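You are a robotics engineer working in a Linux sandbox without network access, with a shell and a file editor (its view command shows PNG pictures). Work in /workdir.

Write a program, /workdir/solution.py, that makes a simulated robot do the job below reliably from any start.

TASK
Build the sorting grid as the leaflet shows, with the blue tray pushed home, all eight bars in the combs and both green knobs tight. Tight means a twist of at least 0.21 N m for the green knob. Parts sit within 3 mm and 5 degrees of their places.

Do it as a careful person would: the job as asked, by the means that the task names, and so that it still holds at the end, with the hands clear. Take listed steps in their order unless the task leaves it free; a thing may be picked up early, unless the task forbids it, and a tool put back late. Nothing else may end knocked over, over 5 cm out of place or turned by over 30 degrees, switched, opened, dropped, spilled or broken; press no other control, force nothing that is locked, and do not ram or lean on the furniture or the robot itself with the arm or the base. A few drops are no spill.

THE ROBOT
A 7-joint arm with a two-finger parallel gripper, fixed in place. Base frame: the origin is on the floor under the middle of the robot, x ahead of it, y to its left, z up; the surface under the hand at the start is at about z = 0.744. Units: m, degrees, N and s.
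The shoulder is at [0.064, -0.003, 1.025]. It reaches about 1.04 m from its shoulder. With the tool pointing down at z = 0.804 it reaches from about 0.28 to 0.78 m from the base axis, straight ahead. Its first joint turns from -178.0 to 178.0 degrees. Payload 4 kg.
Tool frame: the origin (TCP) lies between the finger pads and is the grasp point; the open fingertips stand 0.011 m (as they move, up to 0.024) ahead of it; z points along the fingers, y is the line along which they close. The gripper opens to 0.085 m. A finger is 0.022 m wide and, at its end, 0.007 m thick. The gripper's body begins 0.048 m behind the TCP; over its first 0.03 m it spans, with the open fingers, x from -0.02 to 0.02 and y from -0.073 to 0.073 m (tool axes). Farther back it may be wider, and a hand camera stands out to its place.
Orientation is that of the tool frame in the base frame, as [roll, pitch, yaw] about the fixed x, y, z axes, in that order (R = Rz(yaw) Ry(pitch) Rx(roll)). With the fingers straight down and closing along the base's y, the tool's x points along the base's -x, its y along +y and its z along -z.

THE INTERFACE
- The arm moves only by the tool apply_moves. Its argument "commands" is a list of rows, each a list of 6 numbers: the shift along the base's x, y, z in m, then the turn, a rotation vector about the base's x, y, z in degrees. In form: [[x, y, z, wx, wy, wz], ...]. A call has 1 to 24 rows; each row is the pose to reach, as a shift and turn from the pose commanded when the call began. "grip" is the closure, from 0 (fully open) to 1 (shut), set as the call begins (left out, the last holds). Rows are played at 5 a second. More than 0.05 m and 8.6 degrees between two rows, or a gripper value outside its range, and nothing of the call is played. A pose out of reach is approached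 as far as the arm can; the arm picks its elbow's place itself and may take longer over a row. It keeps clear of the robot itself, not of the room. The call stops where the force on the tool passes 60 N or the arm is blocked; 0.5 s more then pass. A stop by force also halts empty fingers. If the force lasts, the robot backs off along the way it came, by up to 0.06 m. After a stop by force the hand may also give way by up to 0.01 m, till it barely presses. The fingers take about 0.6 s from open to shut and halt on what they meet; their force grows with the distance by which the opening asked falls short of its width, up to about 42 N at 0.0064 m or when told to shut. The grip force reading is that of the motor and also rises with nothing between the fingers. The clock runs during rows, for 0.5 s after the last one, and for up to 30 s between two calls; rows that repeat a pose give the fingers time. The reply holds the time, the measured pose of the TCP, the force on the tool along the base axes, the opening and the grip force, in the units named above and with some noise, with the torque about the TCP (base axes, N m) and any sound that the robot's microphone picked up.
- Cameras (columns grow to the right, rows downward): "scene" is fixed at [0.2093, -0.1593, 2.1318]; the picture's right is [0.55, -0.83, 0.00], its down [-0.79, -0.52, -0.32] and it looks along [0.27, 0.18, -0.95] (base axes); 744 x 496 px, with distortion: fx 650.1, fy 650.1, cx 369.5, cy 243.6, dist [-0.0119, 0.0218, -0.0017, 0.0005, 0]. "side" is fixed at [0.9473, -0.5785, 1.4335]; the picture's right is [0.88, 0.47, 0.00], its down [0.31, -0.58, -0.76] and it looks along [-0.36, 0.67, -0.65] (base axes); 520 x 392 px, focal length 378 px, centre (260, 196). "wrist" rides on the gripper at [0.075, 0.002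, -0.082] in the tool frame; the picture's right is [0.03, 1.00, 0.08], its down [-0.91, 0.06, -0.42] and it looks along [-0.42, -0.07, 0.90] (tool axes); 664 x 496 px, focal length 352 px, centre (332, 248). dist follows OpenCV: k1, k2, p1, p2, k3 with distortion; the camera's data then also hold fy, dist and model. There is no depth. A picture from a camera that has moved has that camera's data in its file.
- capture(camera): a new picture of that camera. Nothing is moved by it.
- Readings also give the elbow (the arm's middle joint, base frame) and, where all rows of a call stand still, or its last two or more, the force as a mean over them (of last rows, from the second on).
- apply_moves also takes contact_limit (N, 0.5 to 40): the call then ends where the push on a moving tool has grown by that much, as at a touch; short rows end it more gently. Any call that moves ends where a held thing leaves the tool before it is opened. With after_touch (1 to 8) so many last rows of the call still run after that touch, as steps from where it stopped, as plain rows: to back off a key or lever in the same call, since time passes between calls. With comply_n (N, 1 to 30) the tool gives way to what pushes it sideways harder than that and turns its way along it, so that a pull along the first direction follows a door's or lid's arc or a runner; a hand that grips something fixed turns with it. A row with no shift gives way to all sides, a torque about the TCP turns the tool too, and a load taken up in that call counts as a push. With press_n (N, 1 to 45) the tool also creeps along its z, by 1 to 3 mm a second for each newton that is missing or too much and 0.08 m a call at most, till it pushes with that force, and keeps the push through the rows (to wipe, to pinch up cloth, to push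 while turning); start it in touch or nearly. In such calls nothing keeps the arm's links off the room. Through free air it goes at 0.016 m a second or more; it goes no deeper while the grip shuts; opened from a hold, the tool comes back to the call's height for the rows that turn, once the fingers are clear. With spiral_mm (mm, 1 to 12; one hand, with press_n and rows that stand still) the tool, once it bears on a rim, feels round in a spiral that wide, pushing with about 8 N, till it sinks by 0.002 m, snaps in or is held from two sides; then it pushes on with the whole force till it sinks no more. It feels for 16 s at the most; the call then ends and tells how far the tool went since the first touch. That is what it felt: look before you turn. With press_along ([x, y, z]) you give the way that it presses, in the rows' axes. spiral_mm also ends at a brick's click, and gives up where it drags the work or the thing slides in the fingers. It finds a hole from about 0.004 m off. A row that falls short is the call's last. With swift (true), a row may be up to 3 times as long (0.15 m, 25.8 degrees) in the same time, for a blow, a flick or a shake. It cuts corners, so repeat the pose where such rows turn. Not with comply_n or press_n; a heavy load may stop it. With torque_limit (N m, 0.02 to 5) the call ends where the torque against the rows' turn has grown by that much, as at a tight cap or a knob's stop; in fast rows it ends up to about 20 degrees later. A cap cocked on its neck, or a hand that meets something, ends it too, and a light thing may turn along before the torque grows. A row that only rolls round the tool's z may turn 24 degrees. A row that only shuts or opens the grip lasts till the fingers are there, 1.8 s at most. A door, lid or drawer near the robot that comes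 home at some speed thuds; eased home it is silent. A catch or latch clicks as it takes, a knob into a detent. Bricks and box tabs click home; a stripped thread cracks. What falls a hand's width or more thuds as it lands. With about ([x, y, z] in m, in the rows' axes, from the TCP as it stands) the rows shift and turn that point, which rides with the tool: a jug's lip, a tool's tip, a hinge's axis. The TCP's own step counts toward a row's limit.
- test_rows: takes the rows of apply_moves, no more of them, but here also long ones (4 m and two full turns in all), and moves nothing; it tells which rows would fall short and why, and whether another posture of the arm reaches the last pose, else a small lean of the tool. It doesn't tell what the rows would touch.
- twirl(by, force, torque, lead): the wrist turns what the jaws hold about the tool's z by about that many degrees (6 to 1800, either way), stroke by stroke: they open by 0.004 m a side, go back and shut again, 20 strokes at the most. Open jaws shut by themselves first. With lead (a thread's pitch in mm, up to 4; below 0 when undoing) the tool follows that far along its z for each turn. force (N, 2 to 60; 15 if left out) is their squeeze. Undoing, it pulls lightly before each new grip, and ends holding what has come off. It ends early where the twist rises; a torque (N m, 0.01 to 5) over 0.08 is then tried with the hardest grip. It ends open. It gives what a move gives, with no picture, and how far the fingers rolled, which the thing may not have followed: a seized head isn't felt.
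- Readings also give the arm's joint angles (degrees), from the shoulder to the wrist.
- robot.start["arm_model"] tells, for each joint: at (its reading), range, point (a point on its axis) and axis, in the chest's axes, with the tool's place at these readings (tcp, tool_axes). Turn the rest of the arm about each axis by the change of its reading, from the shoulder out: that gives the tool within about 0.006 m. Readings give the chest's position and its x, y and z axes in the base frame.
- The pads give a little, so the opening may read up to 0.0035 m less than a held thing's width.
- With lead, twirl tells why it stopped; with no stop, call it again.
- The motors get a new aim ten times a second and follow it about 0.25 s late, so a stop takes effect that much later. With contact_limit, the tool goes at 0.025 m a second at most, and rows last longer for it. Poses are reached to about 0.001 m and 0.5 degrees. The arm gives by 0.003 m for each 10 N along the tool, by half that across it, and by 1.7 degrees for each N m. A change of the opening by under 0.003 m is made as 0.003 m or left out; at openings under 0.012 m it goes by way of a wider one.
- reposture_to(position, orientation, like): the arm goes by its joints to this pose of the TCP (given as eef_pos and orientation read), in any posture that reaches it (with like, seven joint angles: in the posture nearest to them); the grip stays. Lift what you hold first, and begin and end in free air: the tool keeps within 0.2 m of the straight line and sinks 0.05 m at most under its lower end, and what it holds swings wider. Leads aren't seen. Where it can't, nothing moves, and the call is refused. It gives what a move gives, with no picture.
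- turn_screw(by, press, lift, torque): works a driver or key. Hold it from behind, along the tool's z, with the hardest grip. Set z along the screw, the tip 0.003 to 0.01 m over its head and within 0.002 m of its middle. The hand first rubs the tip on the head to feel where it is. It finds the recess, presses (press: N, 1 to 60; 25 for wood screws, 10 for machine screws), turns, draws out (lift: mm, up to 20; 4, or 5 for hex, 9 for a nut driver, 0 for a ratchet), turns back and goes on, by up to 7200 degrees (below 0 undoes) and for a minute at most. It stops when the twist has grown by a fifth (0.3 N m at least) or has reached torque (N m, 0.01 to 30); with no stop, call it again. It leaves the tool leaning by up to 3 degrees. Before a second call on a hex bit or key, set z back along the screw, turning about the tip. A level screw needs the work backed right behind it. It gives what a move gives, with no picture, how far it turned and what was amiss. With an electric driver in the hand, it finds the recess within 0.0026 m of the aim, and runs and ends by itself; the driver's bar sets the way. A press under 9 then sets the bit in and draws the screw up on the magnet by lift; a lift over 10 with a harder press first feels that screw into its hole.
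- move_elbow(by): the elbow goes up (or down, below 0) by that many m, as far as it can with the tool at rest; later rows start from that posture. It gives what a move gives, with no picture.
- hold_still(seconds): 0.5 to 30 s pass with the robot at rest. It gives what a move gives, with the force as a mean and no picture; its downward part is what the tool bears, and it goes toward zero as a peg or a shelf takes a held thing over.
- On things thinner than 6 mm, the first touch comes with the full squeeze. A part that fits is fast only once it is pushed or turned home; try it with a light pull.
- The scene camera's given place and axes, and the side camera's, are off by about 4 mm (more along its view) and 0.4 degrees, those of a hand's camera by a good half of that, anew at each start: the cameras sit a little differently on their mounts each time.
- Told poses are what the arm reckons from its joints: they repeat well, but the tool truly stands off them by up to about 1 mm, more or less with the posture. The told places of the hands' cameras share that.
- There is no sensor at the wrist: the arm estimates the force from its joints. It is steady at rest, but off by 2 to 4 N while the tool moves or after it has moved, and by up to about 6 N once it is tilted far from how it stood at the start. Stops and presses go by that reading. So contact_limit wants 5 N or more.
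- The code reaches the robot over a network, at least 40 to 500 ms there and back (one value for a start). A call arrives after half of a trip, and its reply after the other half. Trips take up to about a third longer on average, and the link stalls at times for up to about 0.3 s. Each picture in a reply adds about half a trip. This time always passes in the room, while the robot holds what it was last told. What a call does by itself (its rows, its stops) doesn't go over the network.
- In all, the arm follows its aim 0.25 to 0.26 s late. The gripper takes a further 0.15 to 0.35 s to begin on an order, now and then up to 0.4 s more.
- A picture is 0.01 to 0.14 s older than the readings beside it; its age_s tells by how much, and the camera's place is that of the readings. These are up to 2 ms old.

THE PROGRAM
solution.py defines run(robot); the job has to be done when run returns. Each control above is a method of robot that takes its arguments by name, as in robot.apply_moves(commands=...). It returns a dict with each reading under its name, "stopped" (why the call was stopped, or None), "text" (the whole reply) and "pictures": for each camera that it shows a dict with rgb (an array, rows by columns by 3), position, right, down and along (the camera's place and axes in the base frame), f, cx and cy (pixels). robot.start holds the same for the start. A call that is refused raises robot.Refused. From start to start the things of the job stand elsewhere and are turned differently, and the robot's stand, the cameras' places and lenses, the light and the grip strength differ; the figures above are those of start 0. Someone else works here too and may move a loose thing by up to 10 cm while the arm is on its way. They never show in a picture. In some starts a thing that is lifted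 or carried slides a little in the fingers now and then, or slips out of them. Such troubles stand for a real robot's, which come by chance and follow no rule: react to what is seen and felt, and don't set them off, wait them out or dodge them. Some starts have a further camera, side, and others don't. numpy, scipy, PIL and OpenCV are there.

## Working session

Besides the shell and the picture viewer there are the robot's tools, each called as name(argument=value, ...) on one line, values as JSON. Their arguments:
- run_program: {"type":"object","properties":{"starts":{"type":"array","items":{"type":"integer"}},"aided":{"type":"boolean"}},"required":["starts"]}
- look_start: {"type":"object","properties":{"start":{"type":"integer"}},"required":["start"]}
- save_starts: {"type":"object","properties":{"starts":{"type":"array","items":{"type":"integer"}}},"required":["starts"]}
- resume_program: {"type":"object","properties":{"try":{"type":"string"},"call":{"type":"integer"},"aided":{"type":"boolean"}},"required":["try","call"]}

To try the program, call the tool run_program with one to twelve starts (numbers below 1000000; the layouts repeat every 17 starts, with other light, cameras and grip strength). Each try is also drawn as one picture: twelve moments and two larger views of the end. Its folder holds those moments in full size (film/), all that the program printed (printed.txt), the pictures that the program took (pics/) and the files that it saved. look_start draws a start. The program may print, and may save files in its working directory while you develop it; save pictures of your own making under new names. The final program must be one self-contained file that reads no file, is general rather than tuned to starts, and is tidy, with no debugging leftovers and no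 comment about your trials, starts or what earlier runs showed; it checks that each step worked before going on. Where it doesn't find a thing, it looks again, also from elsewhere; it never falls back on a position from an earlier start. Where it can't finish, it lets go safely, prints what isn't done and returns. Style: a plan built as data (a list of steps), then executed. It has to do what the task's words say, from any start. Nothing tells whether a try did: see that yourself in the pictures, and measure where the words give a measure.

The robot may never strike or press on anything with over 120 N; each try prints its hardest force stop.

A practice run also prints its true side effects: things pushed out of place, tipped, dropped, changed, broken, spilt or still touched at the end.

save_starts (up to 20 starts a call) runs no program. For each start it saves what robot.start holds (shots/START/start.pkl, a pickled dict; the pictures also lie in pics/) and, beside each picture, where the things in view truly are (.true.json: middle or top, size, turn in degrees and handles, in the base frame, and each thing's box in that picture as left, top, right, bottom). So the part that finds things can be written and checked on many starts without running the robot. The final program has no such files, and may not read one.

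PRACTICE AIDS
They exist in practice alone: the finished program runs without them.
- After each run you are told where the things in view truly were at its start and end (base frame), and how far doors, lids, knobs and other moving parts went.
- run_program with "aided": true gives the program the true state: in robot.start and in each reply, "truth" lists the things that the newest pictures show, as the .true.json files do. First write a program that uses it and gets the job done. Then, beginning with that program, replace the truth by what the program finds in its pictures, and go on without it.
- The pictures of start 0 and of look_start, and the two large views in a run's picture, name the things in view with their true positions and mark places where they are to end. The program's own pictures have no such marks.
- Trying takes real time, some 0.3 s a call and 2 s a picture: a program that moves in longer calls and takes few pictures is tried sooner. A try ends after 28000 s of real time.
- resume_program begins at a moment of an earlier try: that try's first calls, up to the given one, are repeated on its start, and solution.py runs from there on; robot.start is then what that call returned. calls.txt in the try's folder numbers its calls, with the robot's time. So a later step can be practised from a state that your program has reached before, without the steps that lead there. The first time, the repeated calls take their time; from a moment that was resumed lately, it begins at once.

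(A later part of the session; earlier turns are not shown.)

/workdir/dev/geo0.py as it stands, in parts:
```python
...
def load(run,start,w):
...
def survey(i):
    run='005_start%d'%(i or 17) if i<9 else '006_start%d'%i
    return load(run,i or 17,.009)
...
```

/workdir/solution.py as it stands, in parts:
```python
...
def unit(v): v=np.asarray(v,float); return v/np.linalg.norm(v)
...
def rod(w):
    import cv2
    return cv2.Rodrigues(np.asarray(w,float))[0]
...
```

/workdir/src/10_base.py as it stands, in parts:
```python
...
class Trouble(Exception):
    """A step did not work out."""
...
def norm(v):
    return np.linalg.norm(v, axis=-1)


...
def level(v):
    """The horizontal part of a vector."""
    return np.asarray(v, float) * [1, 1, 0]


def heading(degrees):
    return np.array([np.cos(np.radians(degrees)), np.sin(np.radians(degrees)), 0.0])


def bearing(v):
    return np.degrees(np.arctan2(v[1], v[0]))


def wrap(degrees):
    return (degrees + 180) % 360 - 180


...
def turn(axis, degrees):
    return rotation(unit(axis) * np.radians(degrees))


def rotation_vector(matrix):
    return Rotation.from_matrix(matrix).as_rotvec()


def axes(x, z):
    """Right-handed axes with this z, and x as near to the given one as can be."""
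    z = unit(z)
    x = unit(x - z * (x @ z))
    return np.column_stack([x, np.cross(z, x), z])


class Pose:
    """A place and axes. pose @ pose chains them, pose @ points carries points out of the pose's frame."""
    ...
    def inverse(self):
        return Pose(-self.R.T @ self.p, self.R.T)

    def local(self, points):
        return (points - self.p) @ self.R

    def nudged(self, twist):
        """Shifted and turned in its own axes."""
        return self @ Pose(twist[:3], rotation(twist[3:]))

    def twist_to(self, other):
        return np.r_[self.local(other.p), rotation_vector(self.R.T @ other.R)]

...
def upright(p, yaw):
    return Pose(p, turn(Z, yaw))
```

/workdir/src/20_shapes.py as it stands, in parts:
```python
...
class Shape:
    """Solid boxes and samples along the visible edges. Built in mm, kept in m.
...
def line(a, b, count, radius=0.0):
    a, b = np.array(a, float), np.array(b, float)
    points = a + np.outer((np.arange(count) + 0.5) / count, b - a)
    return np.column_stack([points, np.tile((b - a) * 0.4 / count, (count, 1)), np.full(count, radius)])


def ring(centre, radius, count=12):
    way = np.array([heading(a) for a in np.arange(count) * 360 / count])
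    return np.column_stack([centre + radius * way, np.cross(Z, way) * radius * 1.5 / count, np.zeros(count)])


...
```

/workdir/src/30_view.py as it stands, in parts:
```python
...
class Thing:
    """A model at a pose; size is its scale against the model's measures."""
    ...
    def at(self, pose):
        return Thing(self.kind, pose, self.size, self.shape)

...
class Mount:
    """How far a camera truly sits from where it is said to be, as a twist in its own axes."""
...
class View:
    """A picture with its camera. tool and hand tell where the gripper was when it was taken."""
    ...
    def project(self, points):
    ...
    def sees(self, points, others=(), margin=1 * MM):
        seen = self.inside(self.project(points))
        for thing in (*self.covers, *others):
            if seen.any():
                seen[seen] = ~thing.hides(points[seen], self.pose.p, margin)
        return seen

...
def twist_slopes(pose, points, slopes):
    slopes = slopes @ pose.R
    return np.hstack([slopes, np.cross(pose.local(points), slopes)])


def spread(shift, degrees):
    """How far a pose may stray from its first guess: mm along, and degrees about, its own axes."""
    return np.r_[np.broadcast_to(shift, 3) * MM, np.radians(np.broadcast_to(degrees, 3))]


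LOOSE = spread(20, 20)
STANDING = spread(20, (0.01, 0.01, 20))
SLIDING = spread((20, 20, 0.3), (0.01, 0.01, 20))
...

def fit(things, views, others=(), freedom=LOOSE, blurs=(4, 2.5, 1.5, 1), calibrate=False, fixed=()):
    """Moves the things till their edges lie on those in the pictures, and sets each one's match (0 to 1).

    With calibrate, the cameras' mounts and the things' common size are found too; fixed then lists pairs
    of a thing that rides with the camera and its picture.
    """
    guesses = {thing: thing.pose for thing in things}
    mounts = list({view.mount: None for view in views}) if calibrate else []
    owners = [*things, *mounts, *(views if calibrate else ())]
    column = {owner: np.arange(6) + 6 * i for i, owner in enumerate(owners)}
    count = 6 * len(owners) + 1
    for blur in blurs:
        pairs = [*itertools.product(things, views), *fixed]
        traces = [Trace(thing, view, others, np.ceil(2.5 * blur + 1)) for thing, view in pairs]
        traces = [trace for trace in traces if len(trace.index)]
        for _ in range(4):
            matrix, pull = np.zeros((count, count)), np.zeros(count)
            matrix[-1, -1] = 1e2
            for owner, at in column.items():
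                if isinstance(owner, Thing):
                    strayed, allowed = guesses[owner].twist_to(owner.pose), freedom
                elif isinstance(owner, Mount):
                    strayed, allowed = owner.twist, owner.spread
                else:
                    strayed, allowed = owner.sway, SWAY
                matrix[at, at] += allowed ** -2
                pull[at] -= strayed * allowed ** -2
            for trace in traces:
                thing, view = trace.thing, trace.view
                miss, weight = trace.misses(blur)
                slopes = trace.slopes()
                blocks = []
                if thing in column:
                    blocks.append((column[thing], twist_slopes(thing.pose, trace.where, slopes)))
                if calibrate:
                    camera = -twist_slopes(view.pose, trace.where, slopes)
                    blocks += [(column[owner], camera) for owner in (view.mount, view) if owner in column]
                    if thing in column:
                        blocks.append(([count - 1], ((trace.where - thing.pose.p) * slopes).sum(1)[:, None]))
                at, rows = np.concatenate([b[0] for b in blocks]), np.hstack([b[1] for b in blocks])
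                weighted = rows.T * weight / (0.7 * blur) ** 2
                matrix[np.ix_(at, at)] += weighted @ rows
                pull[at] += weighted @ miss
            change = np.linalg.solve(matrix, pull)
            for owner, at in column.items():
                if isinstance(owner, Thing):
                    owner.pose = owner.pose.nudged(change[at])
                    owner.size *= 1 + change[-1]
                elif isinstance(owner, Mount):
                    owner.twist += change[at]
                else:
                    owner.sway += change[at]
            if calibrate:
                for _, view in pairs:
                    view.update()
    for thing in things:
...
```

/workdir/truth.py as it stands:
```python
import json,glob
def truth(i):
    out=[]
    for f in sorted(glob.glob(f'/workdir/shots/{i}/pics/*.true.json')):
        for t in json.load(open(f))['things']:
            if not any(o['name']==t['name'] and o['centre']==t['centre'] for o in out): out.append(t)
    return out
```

View /workdir/v/ort0.png

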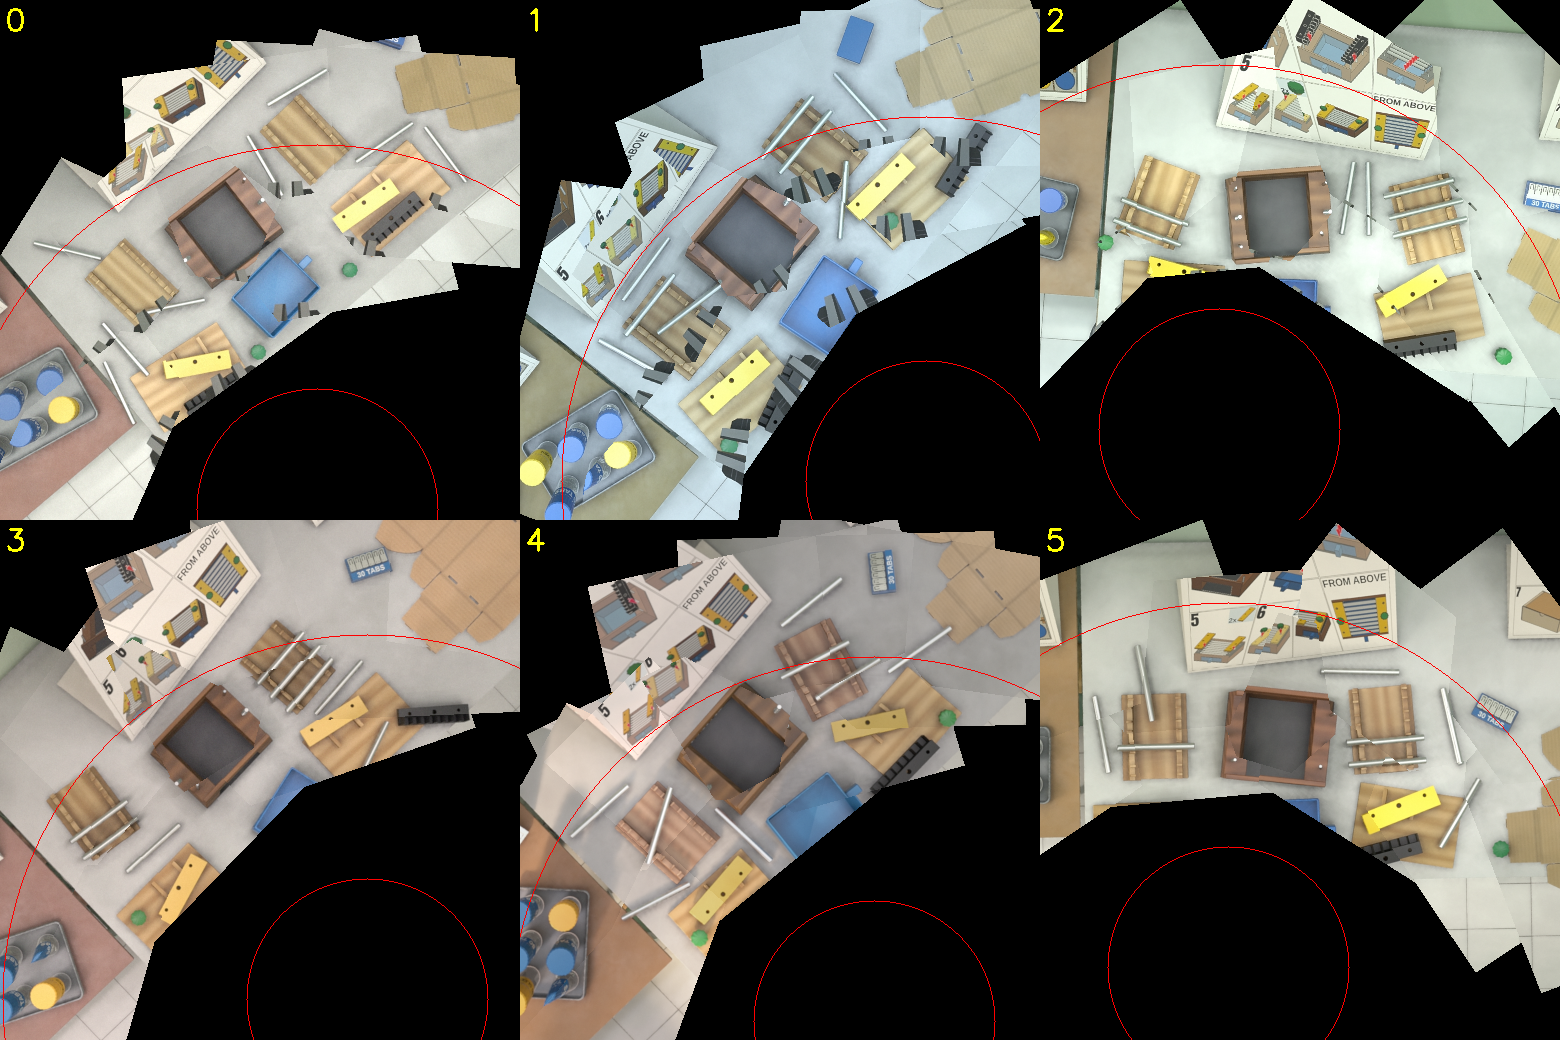

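View /workdir/v/ort1.png

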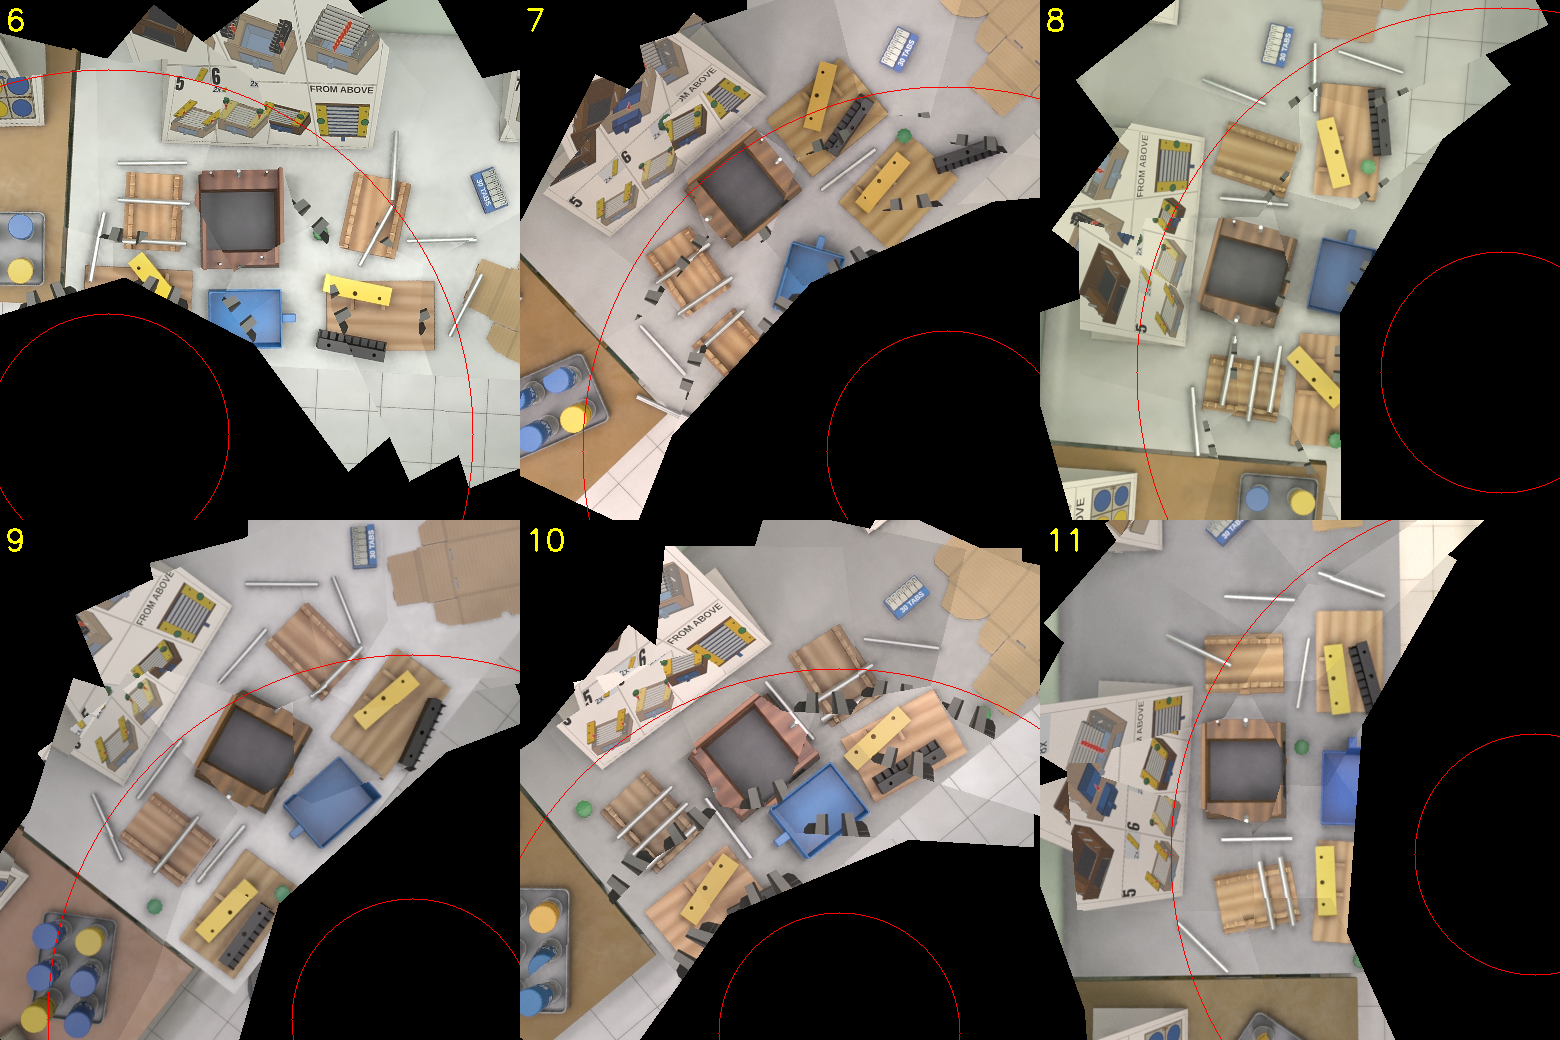

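View /workdir/v/ort2.png

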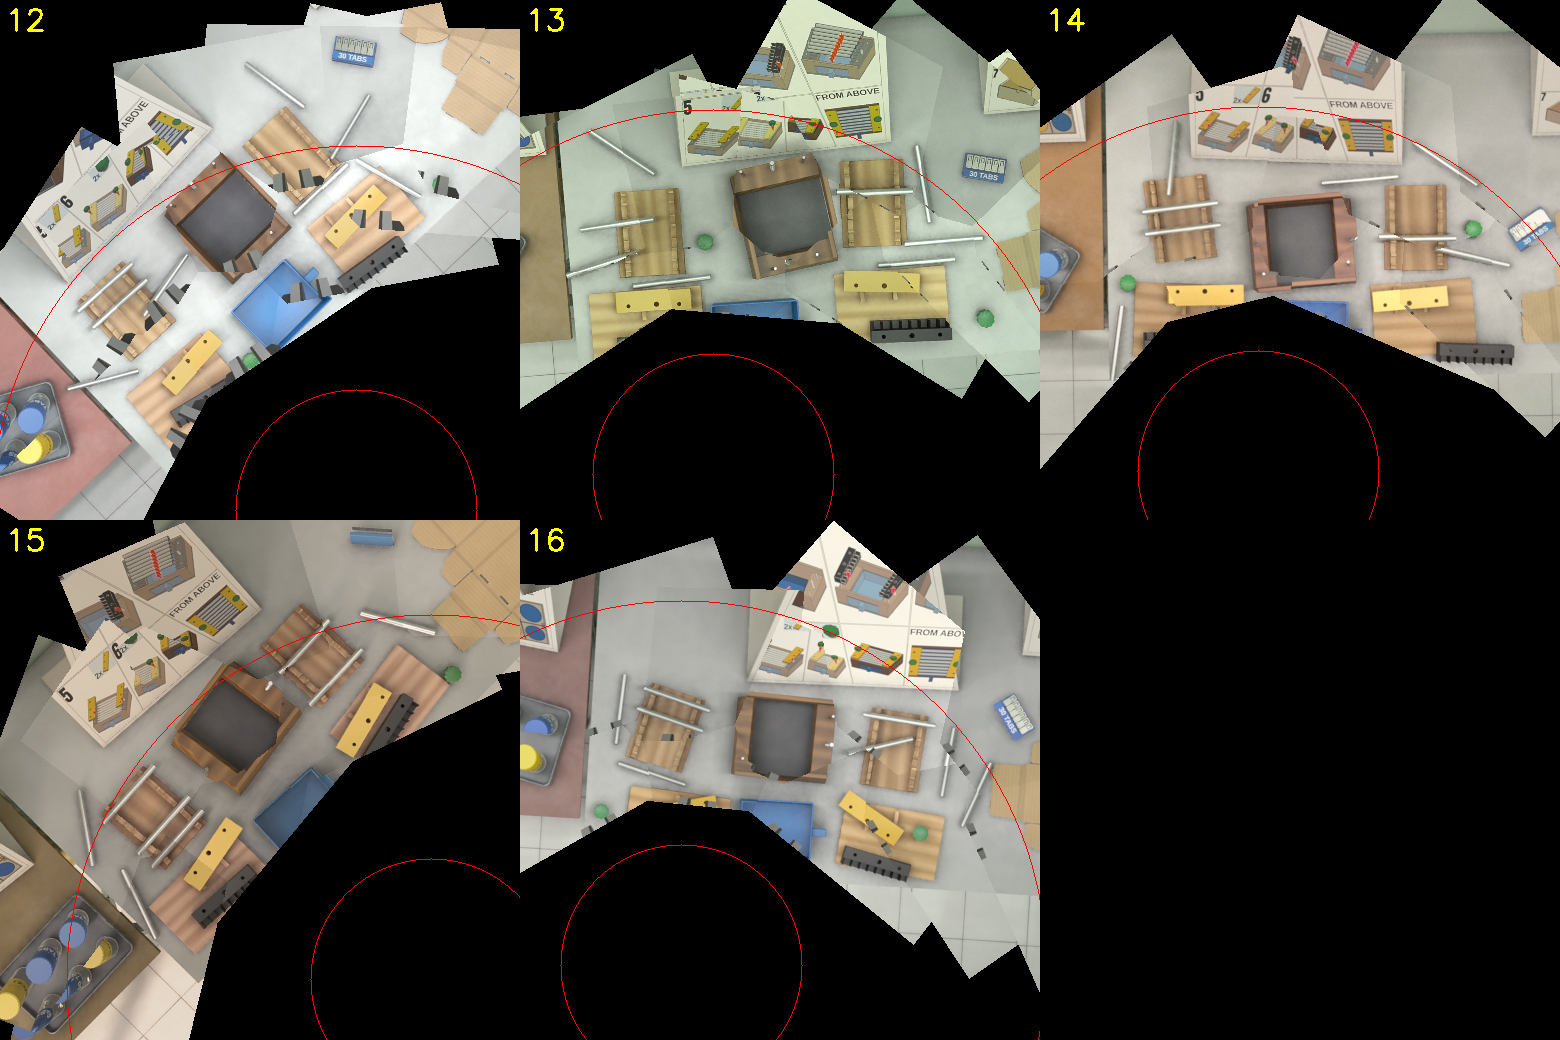

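```bash
cd /workdir && cat > /tmp/a.py <<'EOF'
exec(open('/workdir/dev/geo0.py').read())
V,M=load('004_start0',0,.085)
def crop(v,p,half,k):
    x,y=v.project(np.array(p)); im=cv2.getRectSubPix(v.rgb,(2*half,2*half),(float(x),float(y)))
    return cv2.resize((255*(im[:,:,::-1]/255)**.7).astype(np.uint8),(k,k),interpolation=cv2.INTER_CUBIC)
ks=[[.38,.12,.754],[.543,-.064,.754]]
a=[]
for v in V[21:25]:
    k=min(ks,key=lambda k:norm(v.project(np.array(k))-[332,200])); print(v.name,v.pose.p-k); a.append(crop(v,k,70,350))
b=[]
for i,p in ((0,[.56,.38,.75]),(0,[.80,.03,.75]),(0,[.66,-.14,.75])):
    W,_=survey(i); v=min([w for w in W+V if w.cam=='wrist' and w.sees(np.array([p])+[[.07,.07,0],[-.07,.07,0],[.07,-.07,0],[-.07,-.07,0]]).all()],key=lambda w:norm(w.pose.p-p))
    b.append(crop(v,p,int(.13*360/norm(v.pose.p-p)),466))
cv2.imwrite('v/a.png',np.vstack([np.hstack(a)[:,:1398],np.hstack(b)]))
EOF
python /tmp/a.py
```

```text
knob [-0.08  -0.048  0.124]
knob [ 0.048 -0.08   0.124]
knob [0.041 0.018 0.148]
knob [-0.048  0.08   0.123]
```

View /workdir/v/a.png

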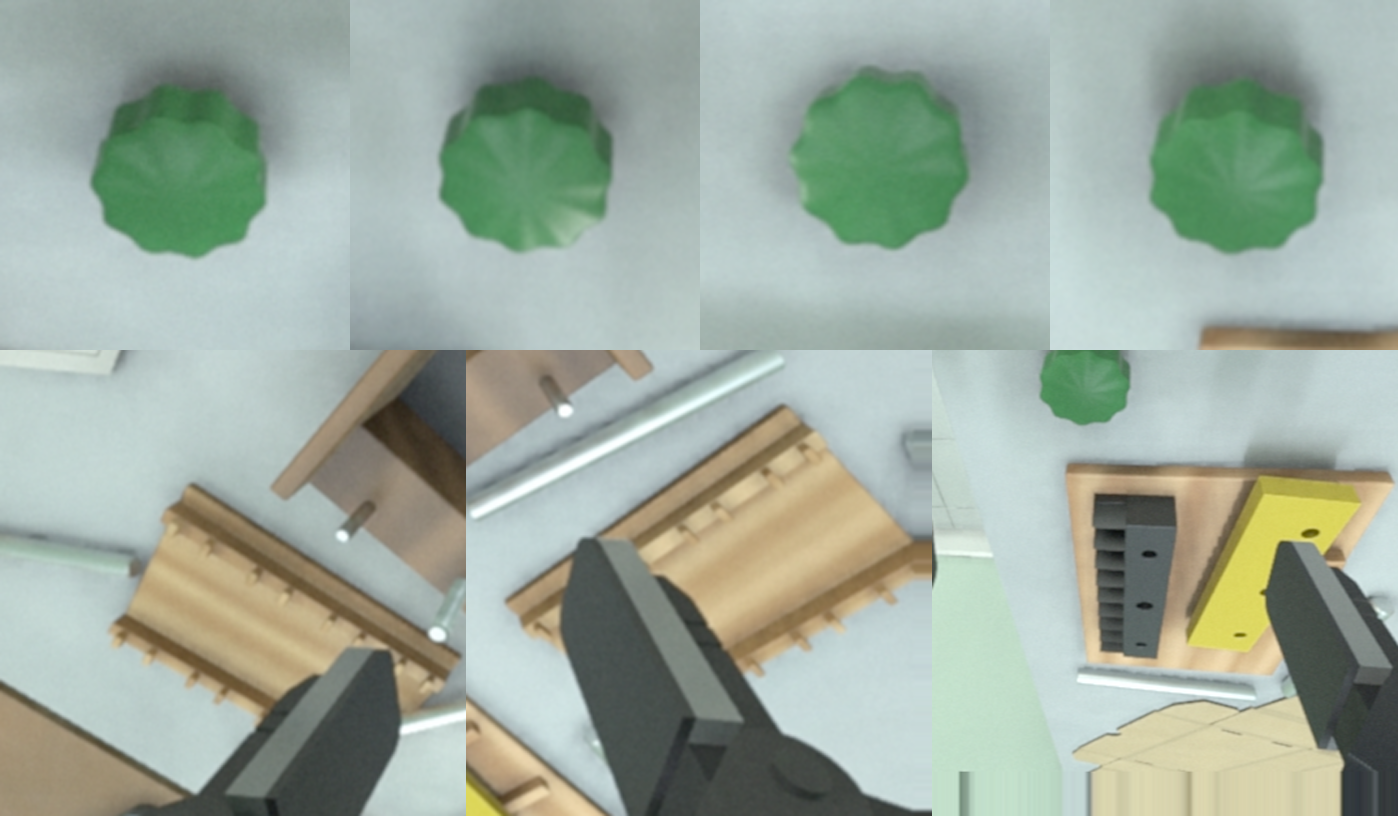

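```bash
cd /workdir && cat > src/22_models.py <<'EOF'


PINS, PIN_ROW, PITCH = 50.05, 86.05, 17.0                   # mm, like all measures of the models
FLOOR_TOP, BLOCK_TOP, RAIL_TOP, STUD_TOP = 7.8, 47.3, 65.2, 82.6
FRAME_WIDE, FRAME_DEEP, BLOCK_INSIDE, WALL_INSIDE = 96.75, 80.85, 60.45, 73.5
TRAY_WIDE, TRAY_DEEP, TRAY_TOP, HANDLE_END = 58.3, 75.65, 36.3, 103.5
BAR_END, BAR_RADIUS = 73.0, 6.0


def both(low, high):
    return (low, high), (-low, -high)


def frame_shape():
    """The opening is at -y. The side blocks, each with a stud between two pins, are at +x and -x."""
    w, d = FRAME_WIDE, FRAME_DEEP
    boxes = [(-w, w, -d, d, 2.2, FLOOR_TOP), (-w, w, -d, -WALL_INSIDE, BLOCK_TOP, RAIL_TOP),
             (-w, w, WALL_INSIDE, d, FLOOR_TOP, RAIL_TOP)]
    boxes += [(*x, -d, d, FLOOR_TOP, BLOCK_TOP) for x in both(BLOCK_INSIDE, w)]
    edges, bulk = [], []
    for x in (-PIN_ROW, PIN_ROW):
        for y, radius, top in ((-PINS, 2.25, 73.0), (0, 3.1, STUD_TOP), (PINS, 2.25, 73.0)):
            edges += [rod((x, y, BLOCK_TOP), (x, y, top), radius, 4), ring((x, y, top), radius, 8)]
            bulk.append((x - 1.5, x + 1.5, y - 1.5, y + 1.5, BLOCK_TOP, top))
    return Shape(boxes, edges, bulk)


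def tray_shape():
    """The handle is at -y."""
    half = np.array([TRAY_WIDE, TRAY_DEEP])
    corners = np.array([(-1, -1), (1, -1), (1, 1), (-1, 1)])
    edges = [rod((*c * (half - 2), 4), (*c * (half - 2), TRAY_TOP - 3), 2, 3) for c in corners]
    for a, b in zip(corners, np.roll(corners, 1, 0)):
        for inset, z, radius in ((1.25, TRAY_TOP - 1.25, 1.25), (1.25, 1.2, 1.25), (2.5, 2.25, 0)):
            ends = (*(0.96 * a + 0.04 * b) * (half - inset), z), (*(0.04 * a + 0.96 * b) * (half - inset), z)
            edges.append(rod(*ends, radius, 11) if radius else line(*ends, 8))
    w, d = half - 1
    bulk = [(-w + 0.5, w - 0.5, -d + 0.5, d - 0.5, 0.5, 1)]
    bulk += [(*x, -d, d, 1, TRAY_TOP - 1.25) for x in both(w - 0.5, w)]
    bulk += [(-w, w, *y, 1, TRAY_TOP - 1.25) for y in both(d - 0.5, d)]
    return Shape([(-7.35, 7.35, -HANDLE_END, 1 - TRAY_DEEP, 8, 30.85)], edges, bulk)


def holes(top):
    return [ring((x, 0, top), radius, 16) for x, radius in ((-PINS, 3.25), (0, 4.35), (PINS, 3.25))]


def comb_shape():
    """The holes lie on the x axis and the slots open towards +y."""
    teeth = [(k * PITCH - 1.6, k * PITCH + 1.6, 11, 26.1, 4.7, 16) for k in range(-4, 5)]
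    roots = [line((x, 11, 4.7), (x, 26.1, 4.7), 1) for tooth in teeth for x in tooth[:2]][1:-1]
    return Shape([(-71.4, 71.4, -10.8, 11, 0, 17.2), (-71.4, 71.4, 11, 26.1, 0, 4.7)], holes(17.2) + roots, teeth, 6)


def knob_shape():
    edges = [ring((0, 0, 20.5), 14.6, 10), ring((0, 0, 10), 14.6, 10), rod((0, 0, 11), (0, 0, 20), 15, 1)]
    bulk = [(-x, x, -y, y, 10, 20.5) for x, y in ((13.9, 4.4), (10.3, 10.3), (4.4, 13.9))]
    return Shape((), edges, bulk + [(-7, 7, -7, 7, 0, 10)])


SHAPES = {
    "frame": frame_shape(),
    "tray": tray_shape(),
    "comb": comb_shape(),
    "strip": Shape([(-71.55, 71.55, -11, 26, 0, 9.45)], holes(9.45)),
    "bar": Shape((), [rod((-71, 0, 0), (71, 0, 0), BAR_RADIUS, 16)], [(-BAR_END, BAR_END, -5, 5, -5, 5)]),
    "knob": knob_shape(),
}


def tip_ahead(opening):
    """How far the fingertips stand ahead of the TCP."""
    return np.sqrt(0.0575 ** 2 - (opening / 2 - 0.0057) ** 2) - 0.0331


def hand_shape(opening):
    tip, half = tip_ahead(opening) / MM, opening / 2 / MM
    bulk = [(-38, 38, -38, 38, -150, -62)]
    for s in (-1, 1):
        bulk += [(-11, 11, s * half, s * (half + 7), tip - 38, tip),
                 (-8, 8, s * half, s * (half + 13), tip - 45, tip - 8),
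                 (-19.5, 19.5, s * half, s * (half + 15), tip - 60, tip - 38)]
        for k in np.linspace(0, 1, 5):
            y, z = (half + 25.5) * (1 - k) + (56 + half / 7) * k, (tip - 51) * (1 - k) - (64 + 0.55 * half) * k
            x = 19.5 if k else 14
            bulk.append((-x, x, s * half * (1 - k), s * (y + 7), z - 12, z + 7))
    return Shape(bulk=bulk)
EOF
cat > src/40_arm.py <<'EOF'


# ---------------------------------------------------------------------------- the arm

class Arm:
    """Moves the tool and keeps the last readings."""

    def __init__(self, robot):
        self.robot = robot
        model, chest = robot.start["arm_model"], np.array(robot.start["chest position"])
        point = np.array(model["point"]) + chest
        self.shoulder = np.r_[point[0, :2], point[1, 2]]
        self.upper, self.fore = norm(point[3] - point[1]), norm(point[5] - point[3])
        self.hand = norm(model["tcp"] + chest - point[5])
        self.limits = np.array(model["range"], float)
        self.read(robot.start)

    def read(self, reply):
        self.pose = Pose(reply["eef_pos"], Rotation.from_euler("xyz", reply["orientation"], degrees=True).as_matrix())
        self.joints = np.array(reply["joint angles"])
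        self.opening = reply["grip_width"]
        self.force = np.array(reply.get("mean force", reply["ft_force"]))
        self.stopped, self.text = reply.get("stopped"), reply.get("text", "")

    def call(self, control, **arguments):
        try:
            self.read(getattr(self.robot, control)(**arguments))
        except self.robot.Refused as refusal:
            raise Trouble(f"{control} was refused: {refusal}")

    def posture(self, pose):
        """The joint angles with the elbow up that bring the tool to this pose; None if it is out of reach."""
        wrist = pose.p - self.hand * pose.z - self.shoulder
        bend = (wrist @ wrist - self.upper ** 2 - self.fore ** 2) / (2 * self.upper * self.fore)
        if not -1 < bend < 0.94:
            return None
        elbow = np.arccos(bend)
        raised = (np.arctan2(norm(level(wrist)), wrist[2])
                  - np.arctan2(self.fore * np.sin(elbow), self.upper + self.fore * bend))
        swing, raised, elbow = bearing(wrist), np.degrees(raised), np.degrees(elbow)
        rest = (turn(Z, swing) @ turn(Y, raised + elbow)).T @ pose.R
        roll = wrap(2 * bearing(rest[:, 2])) / 2
        rest = turn(Z, -roll) @ rest
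        nod = np.degrees(np.arctan2(rest[0, 2], rest[2, 2]))
        joints = np.array([swing, raised, 0, elbow, -roll, nod, -bearing(turn(Y, -nod) @ -rest[:, 0])])
        inside = (joints > self.limits[:, 0] + 2) & (joints < self.limits[:, 1] - 2)
        return joints if inside.all() else None

    def pose_of(self, joints):
        swing, raised, swivel, elbow, roll, nod, spin = joints
        return (Pose(self.shoulder, turn(Z, swing) @ turn(Y, raised) @ turn(Z, -swivel))
                @ Pose(self.upper * Z, turn(Y, elbow) @ turn(Z, -roll))
                @ Pose(self.fore * Z, turn(Y, nod) @ turn(Z, 180 - spin)) @ Pose(self.hand * Z))

    def swing(self, pose):
        """Goes to the pose joint by joint, through free air."""
        joints = self.posture(pose)
        if joints is None:
            raise Trouble("a pose is out of reach")
        self.call("reposture_to", position=pose.p.tolist(), like=joints.tolist(),
                  orientation=Rotation.from_matrix(pose.R).as_euler("xyz", degrees=True).tolist())

    def straight(self, pose, step=0.03, degrees=6, **options):
        """Goes to the pose in a straight line. Tells whether it got there without a stop."""
        while True:
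            way = np.r_[pose.p - self.pose.p, np.degrees(rotation_vector(pose.R @ self.pose.R.T))]
            count = int(max(norm(way[:3]) / step, norm(way[3:]) / degrees)) + 1
            rows = np.outer(np.minimum(np.arange(1, min(count + 1, 24) + 1) / count, 1), way)
            expected = self.pose.p + rows[-1, :3]
            self.call("apply_moves", commands=rows.tolist(), **options)
            if self.stopped or norm(self.pose.p - expected) > 0.02:
                return False
            if count <= 24:
                return True

    def settle(self, pose):
        """Goes to a pose in free air and trims what the arm misses it by."""
        for _ in range(4):
            distance, angle = self.pose.gap(pose)
            if distance < 0.15 * MM and angle < 0.12 or not self.straight(pose):
                break

    def grip(self, opening):
        self.call("apply_moves", commands=[[0.0] * 6] * 3, grip=float(np.clip(1 - opening / FULL_OPENING, 0, 1)))
EOF
python - <<'EOF'
import re
s=open('/workdir/src/30_view.py').read()
s=s.replace("calibrate=False, fixed=()):","calibrate=False, fixed=(), pivot=None):")
s=s.replace("""    guesses = {thing: thing.pose for thing in things}
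""","""    guesses = {thing: pivot or thing.pose for thing in things}
    pivots = dict(guesses)
""")
s=s.replace("guesses[owner].twist_to(owner.pose)","guesses[owner].twist_to(pivots[owner])")
s=s.replace("twist_slopes(thing.pose, trace.where, slopes)","twist_slopes(pivots[thing], trace.where, slopes)")
s=s.replace("""                    owner.pose = owner.pose.nudged(change[at])
""","""                    before, pivots[owner] = pivots[owner], pivots[owner].nudged(change[at])
                    owner.pose = pivots[owner] @ before.inverse() @ owner.pose
""")
open('/workdir/src/30_view.py','w').write(s)
EOF
cat > dev/devtools.py <<'EOF'

# ======================= development aids
import pickle, time
np.set_printoptions(precision=2,suppress=True,linewidth=200)
LOG=open('log.txt','w')
def log(*a): print(*a,file=LOG,flush=True)
MODEL={'at': [54.44, 15.47, 0.56, 84.4, -0.16, 80.11, 126.13], 'range': [[-175.0, 175.0], [-126.0, 126.0], [-175.0, 175.0], [2.0, 145.0], [-175.0, 175.0], [-117.0, 117.0], [-175.0, 175.0]], 'point': [[0.06, 0.0, -0.1284], [0.0644, -0.0031, 0.0], [0.1022, 0.0388, 0.2028], [0.1297, 0.0882, 0.4055], [0.2456, 0.2578, 0.3698], [0.307, 0.3422, 0.3516], [0.3069, 0.3424, 0.1841]], 'tcp': [0.3069, 0.3424, 0.0421]}
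class Spy:
    def __init__(s,robot):
        s.r=robot; s.start=dict(robot.start); s.start.setdefault('arm_model',MODEL); s.Refused=robot.Refused; s.n=0; s.f=open('shots.pk','wb'); s.t=time.time()
        s.keep('start',s.start)
    def keep(s,cam,o):
        o=dict(o); o['pictures']={k:{**p,'rgb':cv2.imencode('.jpg',p['rgb'][:,:,::-1],[1,97,cv2.IMWRITE_JPEG_SAMPLING_FACTOR,cv2.IMWRITE_JPEG_SAMPLING_FACTOR_444])[1]} for k,p in o.get('pictures',{}).items()}
        pickle.dump((s.n,cam,o,{k:v for k,v in getattr(s,'last',s.start).items() if k in('eef_pos','orientation','grip_width')}),s.f); s.f.flush()
    def __getattr__(s,name):
        def f(**k):
            s.n+=1
            try: o=getattr(s.r,name)(**k)
            except s.r.Refused as e: log('  #',s.n,name,'REFUSED',e); raise
            if 'truth' in o: s.truth=o['truth']
            if name=='capture': s.keep(k['camera'],o); log('  #',s.n,'capture',k['camera']); return o
            if name=='test_rows': return o
            s.last=o; c=k.get('commands'); kk={a:(round(b,3) if isinstance(b,float) else b) for a,b in k.items() if a not in('commands','position','orientation','like')}
            log('  #',s.n,name[:5],(len(c),(np.array(c[-1])*[1e3,1e3,1e3,1,1,1]).round(1).tolist()) if c else '',kk or '','t%.0f/%.0f'%(o['clock'],time.time()-s.t),(np.array(o['eef_pos'])*1e3).round(1),'F',np.round(o.get('mean force',o['ft_force']),1),'w%.1f'%(o['grip_width']*1e3),np.round(o['joint angles']).astype(int) if not c else '',o['stopped'] or '',{a:b for a,b in o.items() if a not in ('stopped','text','clock','eef_pos','orientation','ft_force','moment','grip_width','grasp_force','joint angles','elbow','chest position','chest axes','mean force','pictures','truth') and 'joints allow' not in a} or '')
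            return o
        return f
def truths(robot):
    T=[]
    for c in ('scene','wrist','side'):
        try: t=robot.r.capture(camera=c)['truth']; robot.n+=1
        except robot.Refused: continue
        for x in (t['things'] if isinstance(t,dict) else t):
            if not any(o['name']==x['name'] and o['centre']==x['centre'] for o in T): T.append(x)
    return T
def as_things(T,s=None):
    s=s or [t for t in T if 'frame' in t['name']][0]['size'][0]/.194; out=[]
    for t in T:
        k=t['name'].split()[-1]; c=np.array(t['centre']); p=c-Z*t['size'][2]/2
        if k=='tray': P=upright(p,t['yaw'])@Pose([0,.014*s,0])
        elif k in('comb','strip'): P=upright(p,t['yaw']+90)@Pose([0,-.0075*s,0])
        elif k=='bar': P=upright(c,t['yaw'])
        else: P=upright(p,t['yaw'])
        out.append(Thing(k,P,s))
    return out
def tw(a,b): return (a.twist_to(b)*[1e3,1e3,1e3,57.3,57.3,57.3]).round(2)
EOF
cat > dev/ex1.py <<'EOF'
class Ex:
    def __init__(s,robot):
        s.r=Spy(robot); s.a=Arm(s.r); s.M=Mount(.0025,.25); s.eye=s.a.pose.inverse()@s.pic().told
    def pic(s): return View(s.r.capture(camera='wrist')['pictures']['wrist'],s.M,s.a.pose,s.a.opening)
    def look(s,p,d,yaw,lean):
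        for l in (0,10,-10,20,-20):
            x=heading(yaw); R=axes(x,-Z*np.cos(np.radians(lean+l))-x*np.sin(np.radians(lean+l)))
            P=Pose(p-R@s.eye.R@unit([0,-.2,1])*d-R@s.eye.p,R)
            if s.a.posture(P) is not None: s.a.swing(P); return s.pic()
    def up(s,h=.16): s.a.straight(Pose([*s.a.pose.p[:2],s.zt+h],s.a.pose.R))
    def over(s,P,h=.16): s.a.swing(Pose([*P.p[:2],s.zt+h],P.R))
    def calib(s):
        s.T=as_things(truths(s.r)); f=s.f=[t for t in s.T if t.kind=='frame'][0]; s.zt=f.pose.p[2]; p0=f.pose
        s.a.grip(.085); az=bearing(f.pose.p-s.a.shoulder)
        s.V=[v for y in (135,45,-45,-135) for v in [s.look(f.point(0,0,40),.3,az+y,-5)] if v]
        fit([f],s.V,[t for t in s.T if t is not f],STANDING,calibrate=True); log('calib',tw(p0,f.pose),f.size,f.match,s.M.twist*[1e3,1e3,1e3,57,57,57])
        for t in s.T: t.size=f.size
    def measure(s,t,G):
        y=bearing(G.x); p0=t.pose
        V=[v for yy,l in ((y+50,-5),(y-50,-5),(y,-10)) for v in [s.look(t.pose.p,.25,yy,l)] if v]
        fit([t],V,s.T,spread(20,(.01,.01,.01)) if t.kind=='knob' else spread((.01,20,20),(.01,20,20)) if t.kind=='bar' else LOOSE); log('measured',t.kind,tw(p0,t.pose),round(t.match,2))
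    def pick(s,t,tips,x,w,wo,meas=True):
        def G(): return Pose(t.point(*tips)+t.pose.z*tip_ahead(w),axes(t.pose.R@x,-t.pose.z))
        if meas: s.measure(t,G())
        g=G(); s.over(g); s.a.straight(g+.03*Z,grip=1-wo/.085); s.a.settle(g+.03*Z); s.a.straight(g,step=.005,contact_limit=6); s.a.grip(0)
        held=g.inverse()@t.pose; s.a.straight(g+.02*Z,step=.005); s.up(); return held
    def inhand(s,t,held):
        t.pose=s.a.pose@held; v=s.pic(); fit([t],[v],(),spread((3,1,3),(.7,4,.7)),blurs=(6,4,2.5,1.5,1),pivot=s.a.pose@Pose(.018*Z)); h=s.a.pose.inverse()@t.pose
        f=s.f.at(s.f.pose); fit([f],[v],[o for o in s.T if o is not s.f],SLIDING,blurs=(4,2.5,1.5,1))
        log('in hand',t.kind,tw(held,h),round(t.match,2),'frame',tw(s.f.pose,f.pose),round(f.match,2)); return h,f
    def true(s,kind):
        T=truths(s.r); F=[t for t in as_things(T) if t.kind=='frame'][0]
        for t,u in zip(as_things(T),T):
            if t.kind==kind and norm(t.pose.p-F.pose.p)<.15: log('TRUE',kind,(F.pose.local(t.pose.p)/MM/F.size).round(1),wrap(bearing(t.pose.x)-bearing(F.pose.x)).round(),u['tilt'],u['foot_top_z'],'frame',F.pose.p*1e3)
def run(robot):
    e=Ex(robot); a=e.a; e.calib(); f=e.f; k=f.size*MM
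    t=[t for t in e.T if t.kind=='tray'][0]
    held=e.pick(t,(0,-91,10),-Y,.015,.035) if 0 else e.pick(t,(0,-91,10),Y,.015,.035)
    held,_=e.inhand(t,held)
    seat=lambda y,z: f.pose@Pose([0,y*k,z*k])@held.inverse()
    e.over(seat(-165,10)); a.straight(seat(-165,10)+.02*Z); held,_=e.inhand(t,held); a.straight(seat(-165,10),step=.005,contact_limit=6); a.settle(seat(-165,10)); e.pic()
    a.straight(seat(-22,9.5),step=.006,contact_limit=6); e.pic(); a.grip(.035); e.up(); e.true('tray')
    P=lambda y: Pose(f.point(0,y-HANDLE_END,16)-.011*f.pose.y+.024*Z,axes(f.pose.y,-Z))
    a.grip(0.005); e.over(P(-32)); a.straight(P(-32)); 
    for y in range(-22,6,2):
        a.straight(P(y),step=.002); log(y,f.pose.local(a.pose.p)/k,a.force@f.pose.R)
    a.straight(P(-20)); e.up(); e.true('tray')
    for kind,p in (('rack',[.26,0]),('rack',[-.22,0])): 
        pass
    a.grip(.085)
    for side,t in zip((1,-1),[t for t in e.T if t.kind=='comb']):
        held=e.pick(t,(0,7.5,2),X,.037*f.size,.052)
        S=lambda z,f=f: f.pose@upright([side*PIN_ROW*k,0,z*k],90*side)@held.inverse()
        e.over(S(90)); a.settle(S(88)); held,g=e.inhand(t,held); a.settle(S(86,g)); held,g=e.inhand(t,held); a.settle(S(86,g))
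        a.straight(S(44,g),step=.002,contact_limit=6); log('comb at',f.pose.local((a.pose@held).p)/k); e.pic(); a.grip(.05); e.up(); e.true('comb'); t.pose=S(BLOCK_TOP)@held; a.grip(.085)
    for y in (60,-60): e.look(f.point(0,0,60),.22,bearing(f.pose.y)+y,10)
EOF
cat > mk.sh <<'EOF'
#!/bin/bash
# mk.sh extra...: development build
cd /workdir; cat src/*.py "$@" > solution.py; python -m py_compile solution.py
EOF
chmod +x mk.sh; ./mk.sh dev/devtools.py dev/ex1.py; grep -h reposture runs/005_start3/calls.txt | head -3
```

```text
2 8.8 s reposture_to
```

run_program(starts=[3], aided=true)

```text
start 3: the program crashed; ended at 0 s after 0 calls; force stops 0; side effects: none; picture: runs/007_start3/film.png
truly, at the start (base frame, m): brown grid frame middle [0.568, 0.313, 0.787], turned -44.0 degrees; blue catch tray middle [0.425, 0.153, 0.765], turned -123.0 degrees; black comb middle [0.195, 0.298, 0.756], turned -140.0 degrees; yellow clamp strip middle [0.287, 0.371, 0.768], turned 61.0 degrees; grid bar middle [0.689, 0.117, 0.769], turned 139.0 degrees; grid bar middle [0.716, 0.148, 0.769], turned 139.0 degrees; grid bar middle [0.743, 0.179, 0.769], turned 139.0 degrees; grid bar middle [0.367, 0.43, 0.753], turned 132.0 degrees; black comb middle [0.631, -0.126, 0.762], turned 4.0 degrees; yellow clamp strip middle [0.619, 0.069, 0.768], turned 32.0 degrees; grid bar middle [0.386, 0.515, 0.769], turned 127.0 degrees; grid bar middle [0.419, 0.539, 0.769], turned 127.0 degrees; grid bar middle [0.552, -0.003, 0.761], turned 154.0 degrees; grid bar middle [0.688, 0.06, 0.753], turned 138.0 degrees; green knob middle [0.226, 0.459, 0.765], turned -118.0 degrees; green knob middle [0.531, -0.07, 0.757], turned -47.0 degrees
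truly, at the end (base frame, m): brown grid frame middle [0.568, 0.313, 0.787], turned -44.0 degrees; blue catch tray middle [0.425, 0.153, 0.765], turned -123.0 degrees; black comb middle [0.195, 0.298, 0.756], turned -140.0 degrees; yellow clamp strip middle [0.287, 0.371, 0.768], turned 61.0 degrees; grid bar middle [0.689, 0.117, 0.769], turned 139.0 degrees; grid bar middle [0.716, 0.148, 0.769], turned 139.0 degrees; grid bar middle [0.743, 0.179, 0.769], turned 139.0 degrees; grid bar middle [0.367, 0.43, 0.753], turned 132.0 degrees; black comb middle [0.631, -0.126, 0.762], turned 4.0 degrees; yellow clamp strip middle [0.619, 0.069, 0.768], turned 32.0 degrees; grid bar middle [0.386, 0.515, 0.769], turned 127.0 degrees; grid bar middle [0.419, 0.539, 0.769], turned 127.0 degrees; grid bar middle [0.552, -0.003, 0.761], turned 154.0 degrees; grid bar middle [0.688, 0.06, 0.753], turned 138.0 degrees; green knob middle [0.226, 0.459, 0.765], turned -118.0 degrees; green knob middle [0.531, -0.07, 0.757], turned -47.0 degrees
Traceback (most recent call last):
  File "solution.py", line 651, in run
    e=Ex(robot); a=e.a; e.calib(); f=e.f; k=f.size*MM
  File "solution.py", line 618, in __init__
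    s.r=Spy(robot); s.a=Arm(s.r); s.M=Mount(.0025,.25); s.eye=s.a.pose.inverse()@s.pic().told
        ~~~^^^^^^^
  File "solution.py", line 581, in __init__
    s.keep('start',s.start)
    ~~~~~~^^^^^^^^^^^^^^^^^
  File "solution.py", line 584, in keep
    pickle.dump((s.n,cam,o,{k:v for k,v in getattr(s,'last',s.start).items() if k in('eef_pos','orientation','grip_width')}),s.f); s.f.flush()
                                           ^^^^^^^^^^^^^^^^^^^^^^^^^^^^^^^
AttributeError: 'function' object has no attribute 'items'
```

```bash
cd /workdir && sed -i "s/        s.keep('start',s.start)/        s.last=s.start; s.keep('start',s.start)/" dev/devtools.py && ./mk.sh dev/devtools.py dev/ex1.py
```

```text
(no output)
```

run_program(starts=[3], aided=true)

```text
start 3: the program ran to its end; ended at 237 s after 151 calls; force stops 0; side effects: none; picture: runs/008_start3/film.png
truly, at the start (base frame, m): brown grid frame middle [0.568, 0.313, 0.787], turned -44.0 degrees; blue catch tray middle [0.425, 0.153, 0.765], turned -123.0 degrees; black comb middle [0.195, 0.298, 0.756], turned -140.0 degrees; yellow clamp strip middle [0.287, 0.371, 0.768], turned 61.0 degrees; grid bar middle [0.689, 0.117, 0.769], turned 139.0 degrees; grid bar middle [0.716, 0.148, 0.769], turned 139.0 degrees; grid bar middle [0.743, 0.179, 0.769], turned 139.0 degrees; grid bar middle [0.367, 0.43, 0.753], turned 132.0 degrees; black comb middle [0.631, -0.126, 0.762], turned 4.0 degrees; yellow clamp strip middle [0.619, 0.069, 0.768], turned 32.0 degrees; grid bar middle [0.386, 0.515, 0.769], turned 127.0 degrees; grid bar middle [0.419, 0.539, 0.769], turned 127.0 degrees; grid bar middle [0.552, -0.003, 0.761], turned 154.0 degrees; grid bar middle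 [0.688, 0.06, 0.753], turned 138.0 degrees; green knob middle [0.226, 0.459, 0.765], turned -118.0 degrees; green knob middle [0.531, -0.07, 0.757], turned -47.0 degrees
truly, at the end (base frame, m): brown grid frame middle [0.568, 0.313, 0.787], turned -44.0 degrees; blue catch tray middle [0.453, 0.192, 0.765], turned -44.0 degrees; black comb middle [0.623, 0.261, 0.803], turned -44.0 degrees; yellow clamp strip middle [0.283, 0.362, 0.768], turned 58.0 degrees; grid bar middle [0.689, 0.117, 0.769], turned 139.0 degrees; grid bar middle [0.716, 0.148, 0.769], turned 139.0 degrees; grid bar middle [0.743, 0.179, 0.769], turned 139.0 degrees; grid bar middle [0.367, 0.43, 0.753], turned 132.0 degrees; black comb middle [0.515, 0.364, 0.828], turned 136.0 degrees; yellow clamp strip middle [0.619, 0.069, 0.768], turned 32.0 degrees; grid bar middle [0.386, 0.515, 0.769], turned 127.0 degrees; grid bar middle [0.419, 0.539, 0.769], turned 127.0 degrees; grid bar middle [0.554, -0.001, 0.761], turned 154.0 degrees; grid bar middle [0.688, 0.06, 0.753], turned 138.0 degrees; green knob middle [0.229, 0.455, 0.765], turned -121.0 degrees; green knob middle [0.531, -0.07, 0.757], turned -47.0 degrees
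```

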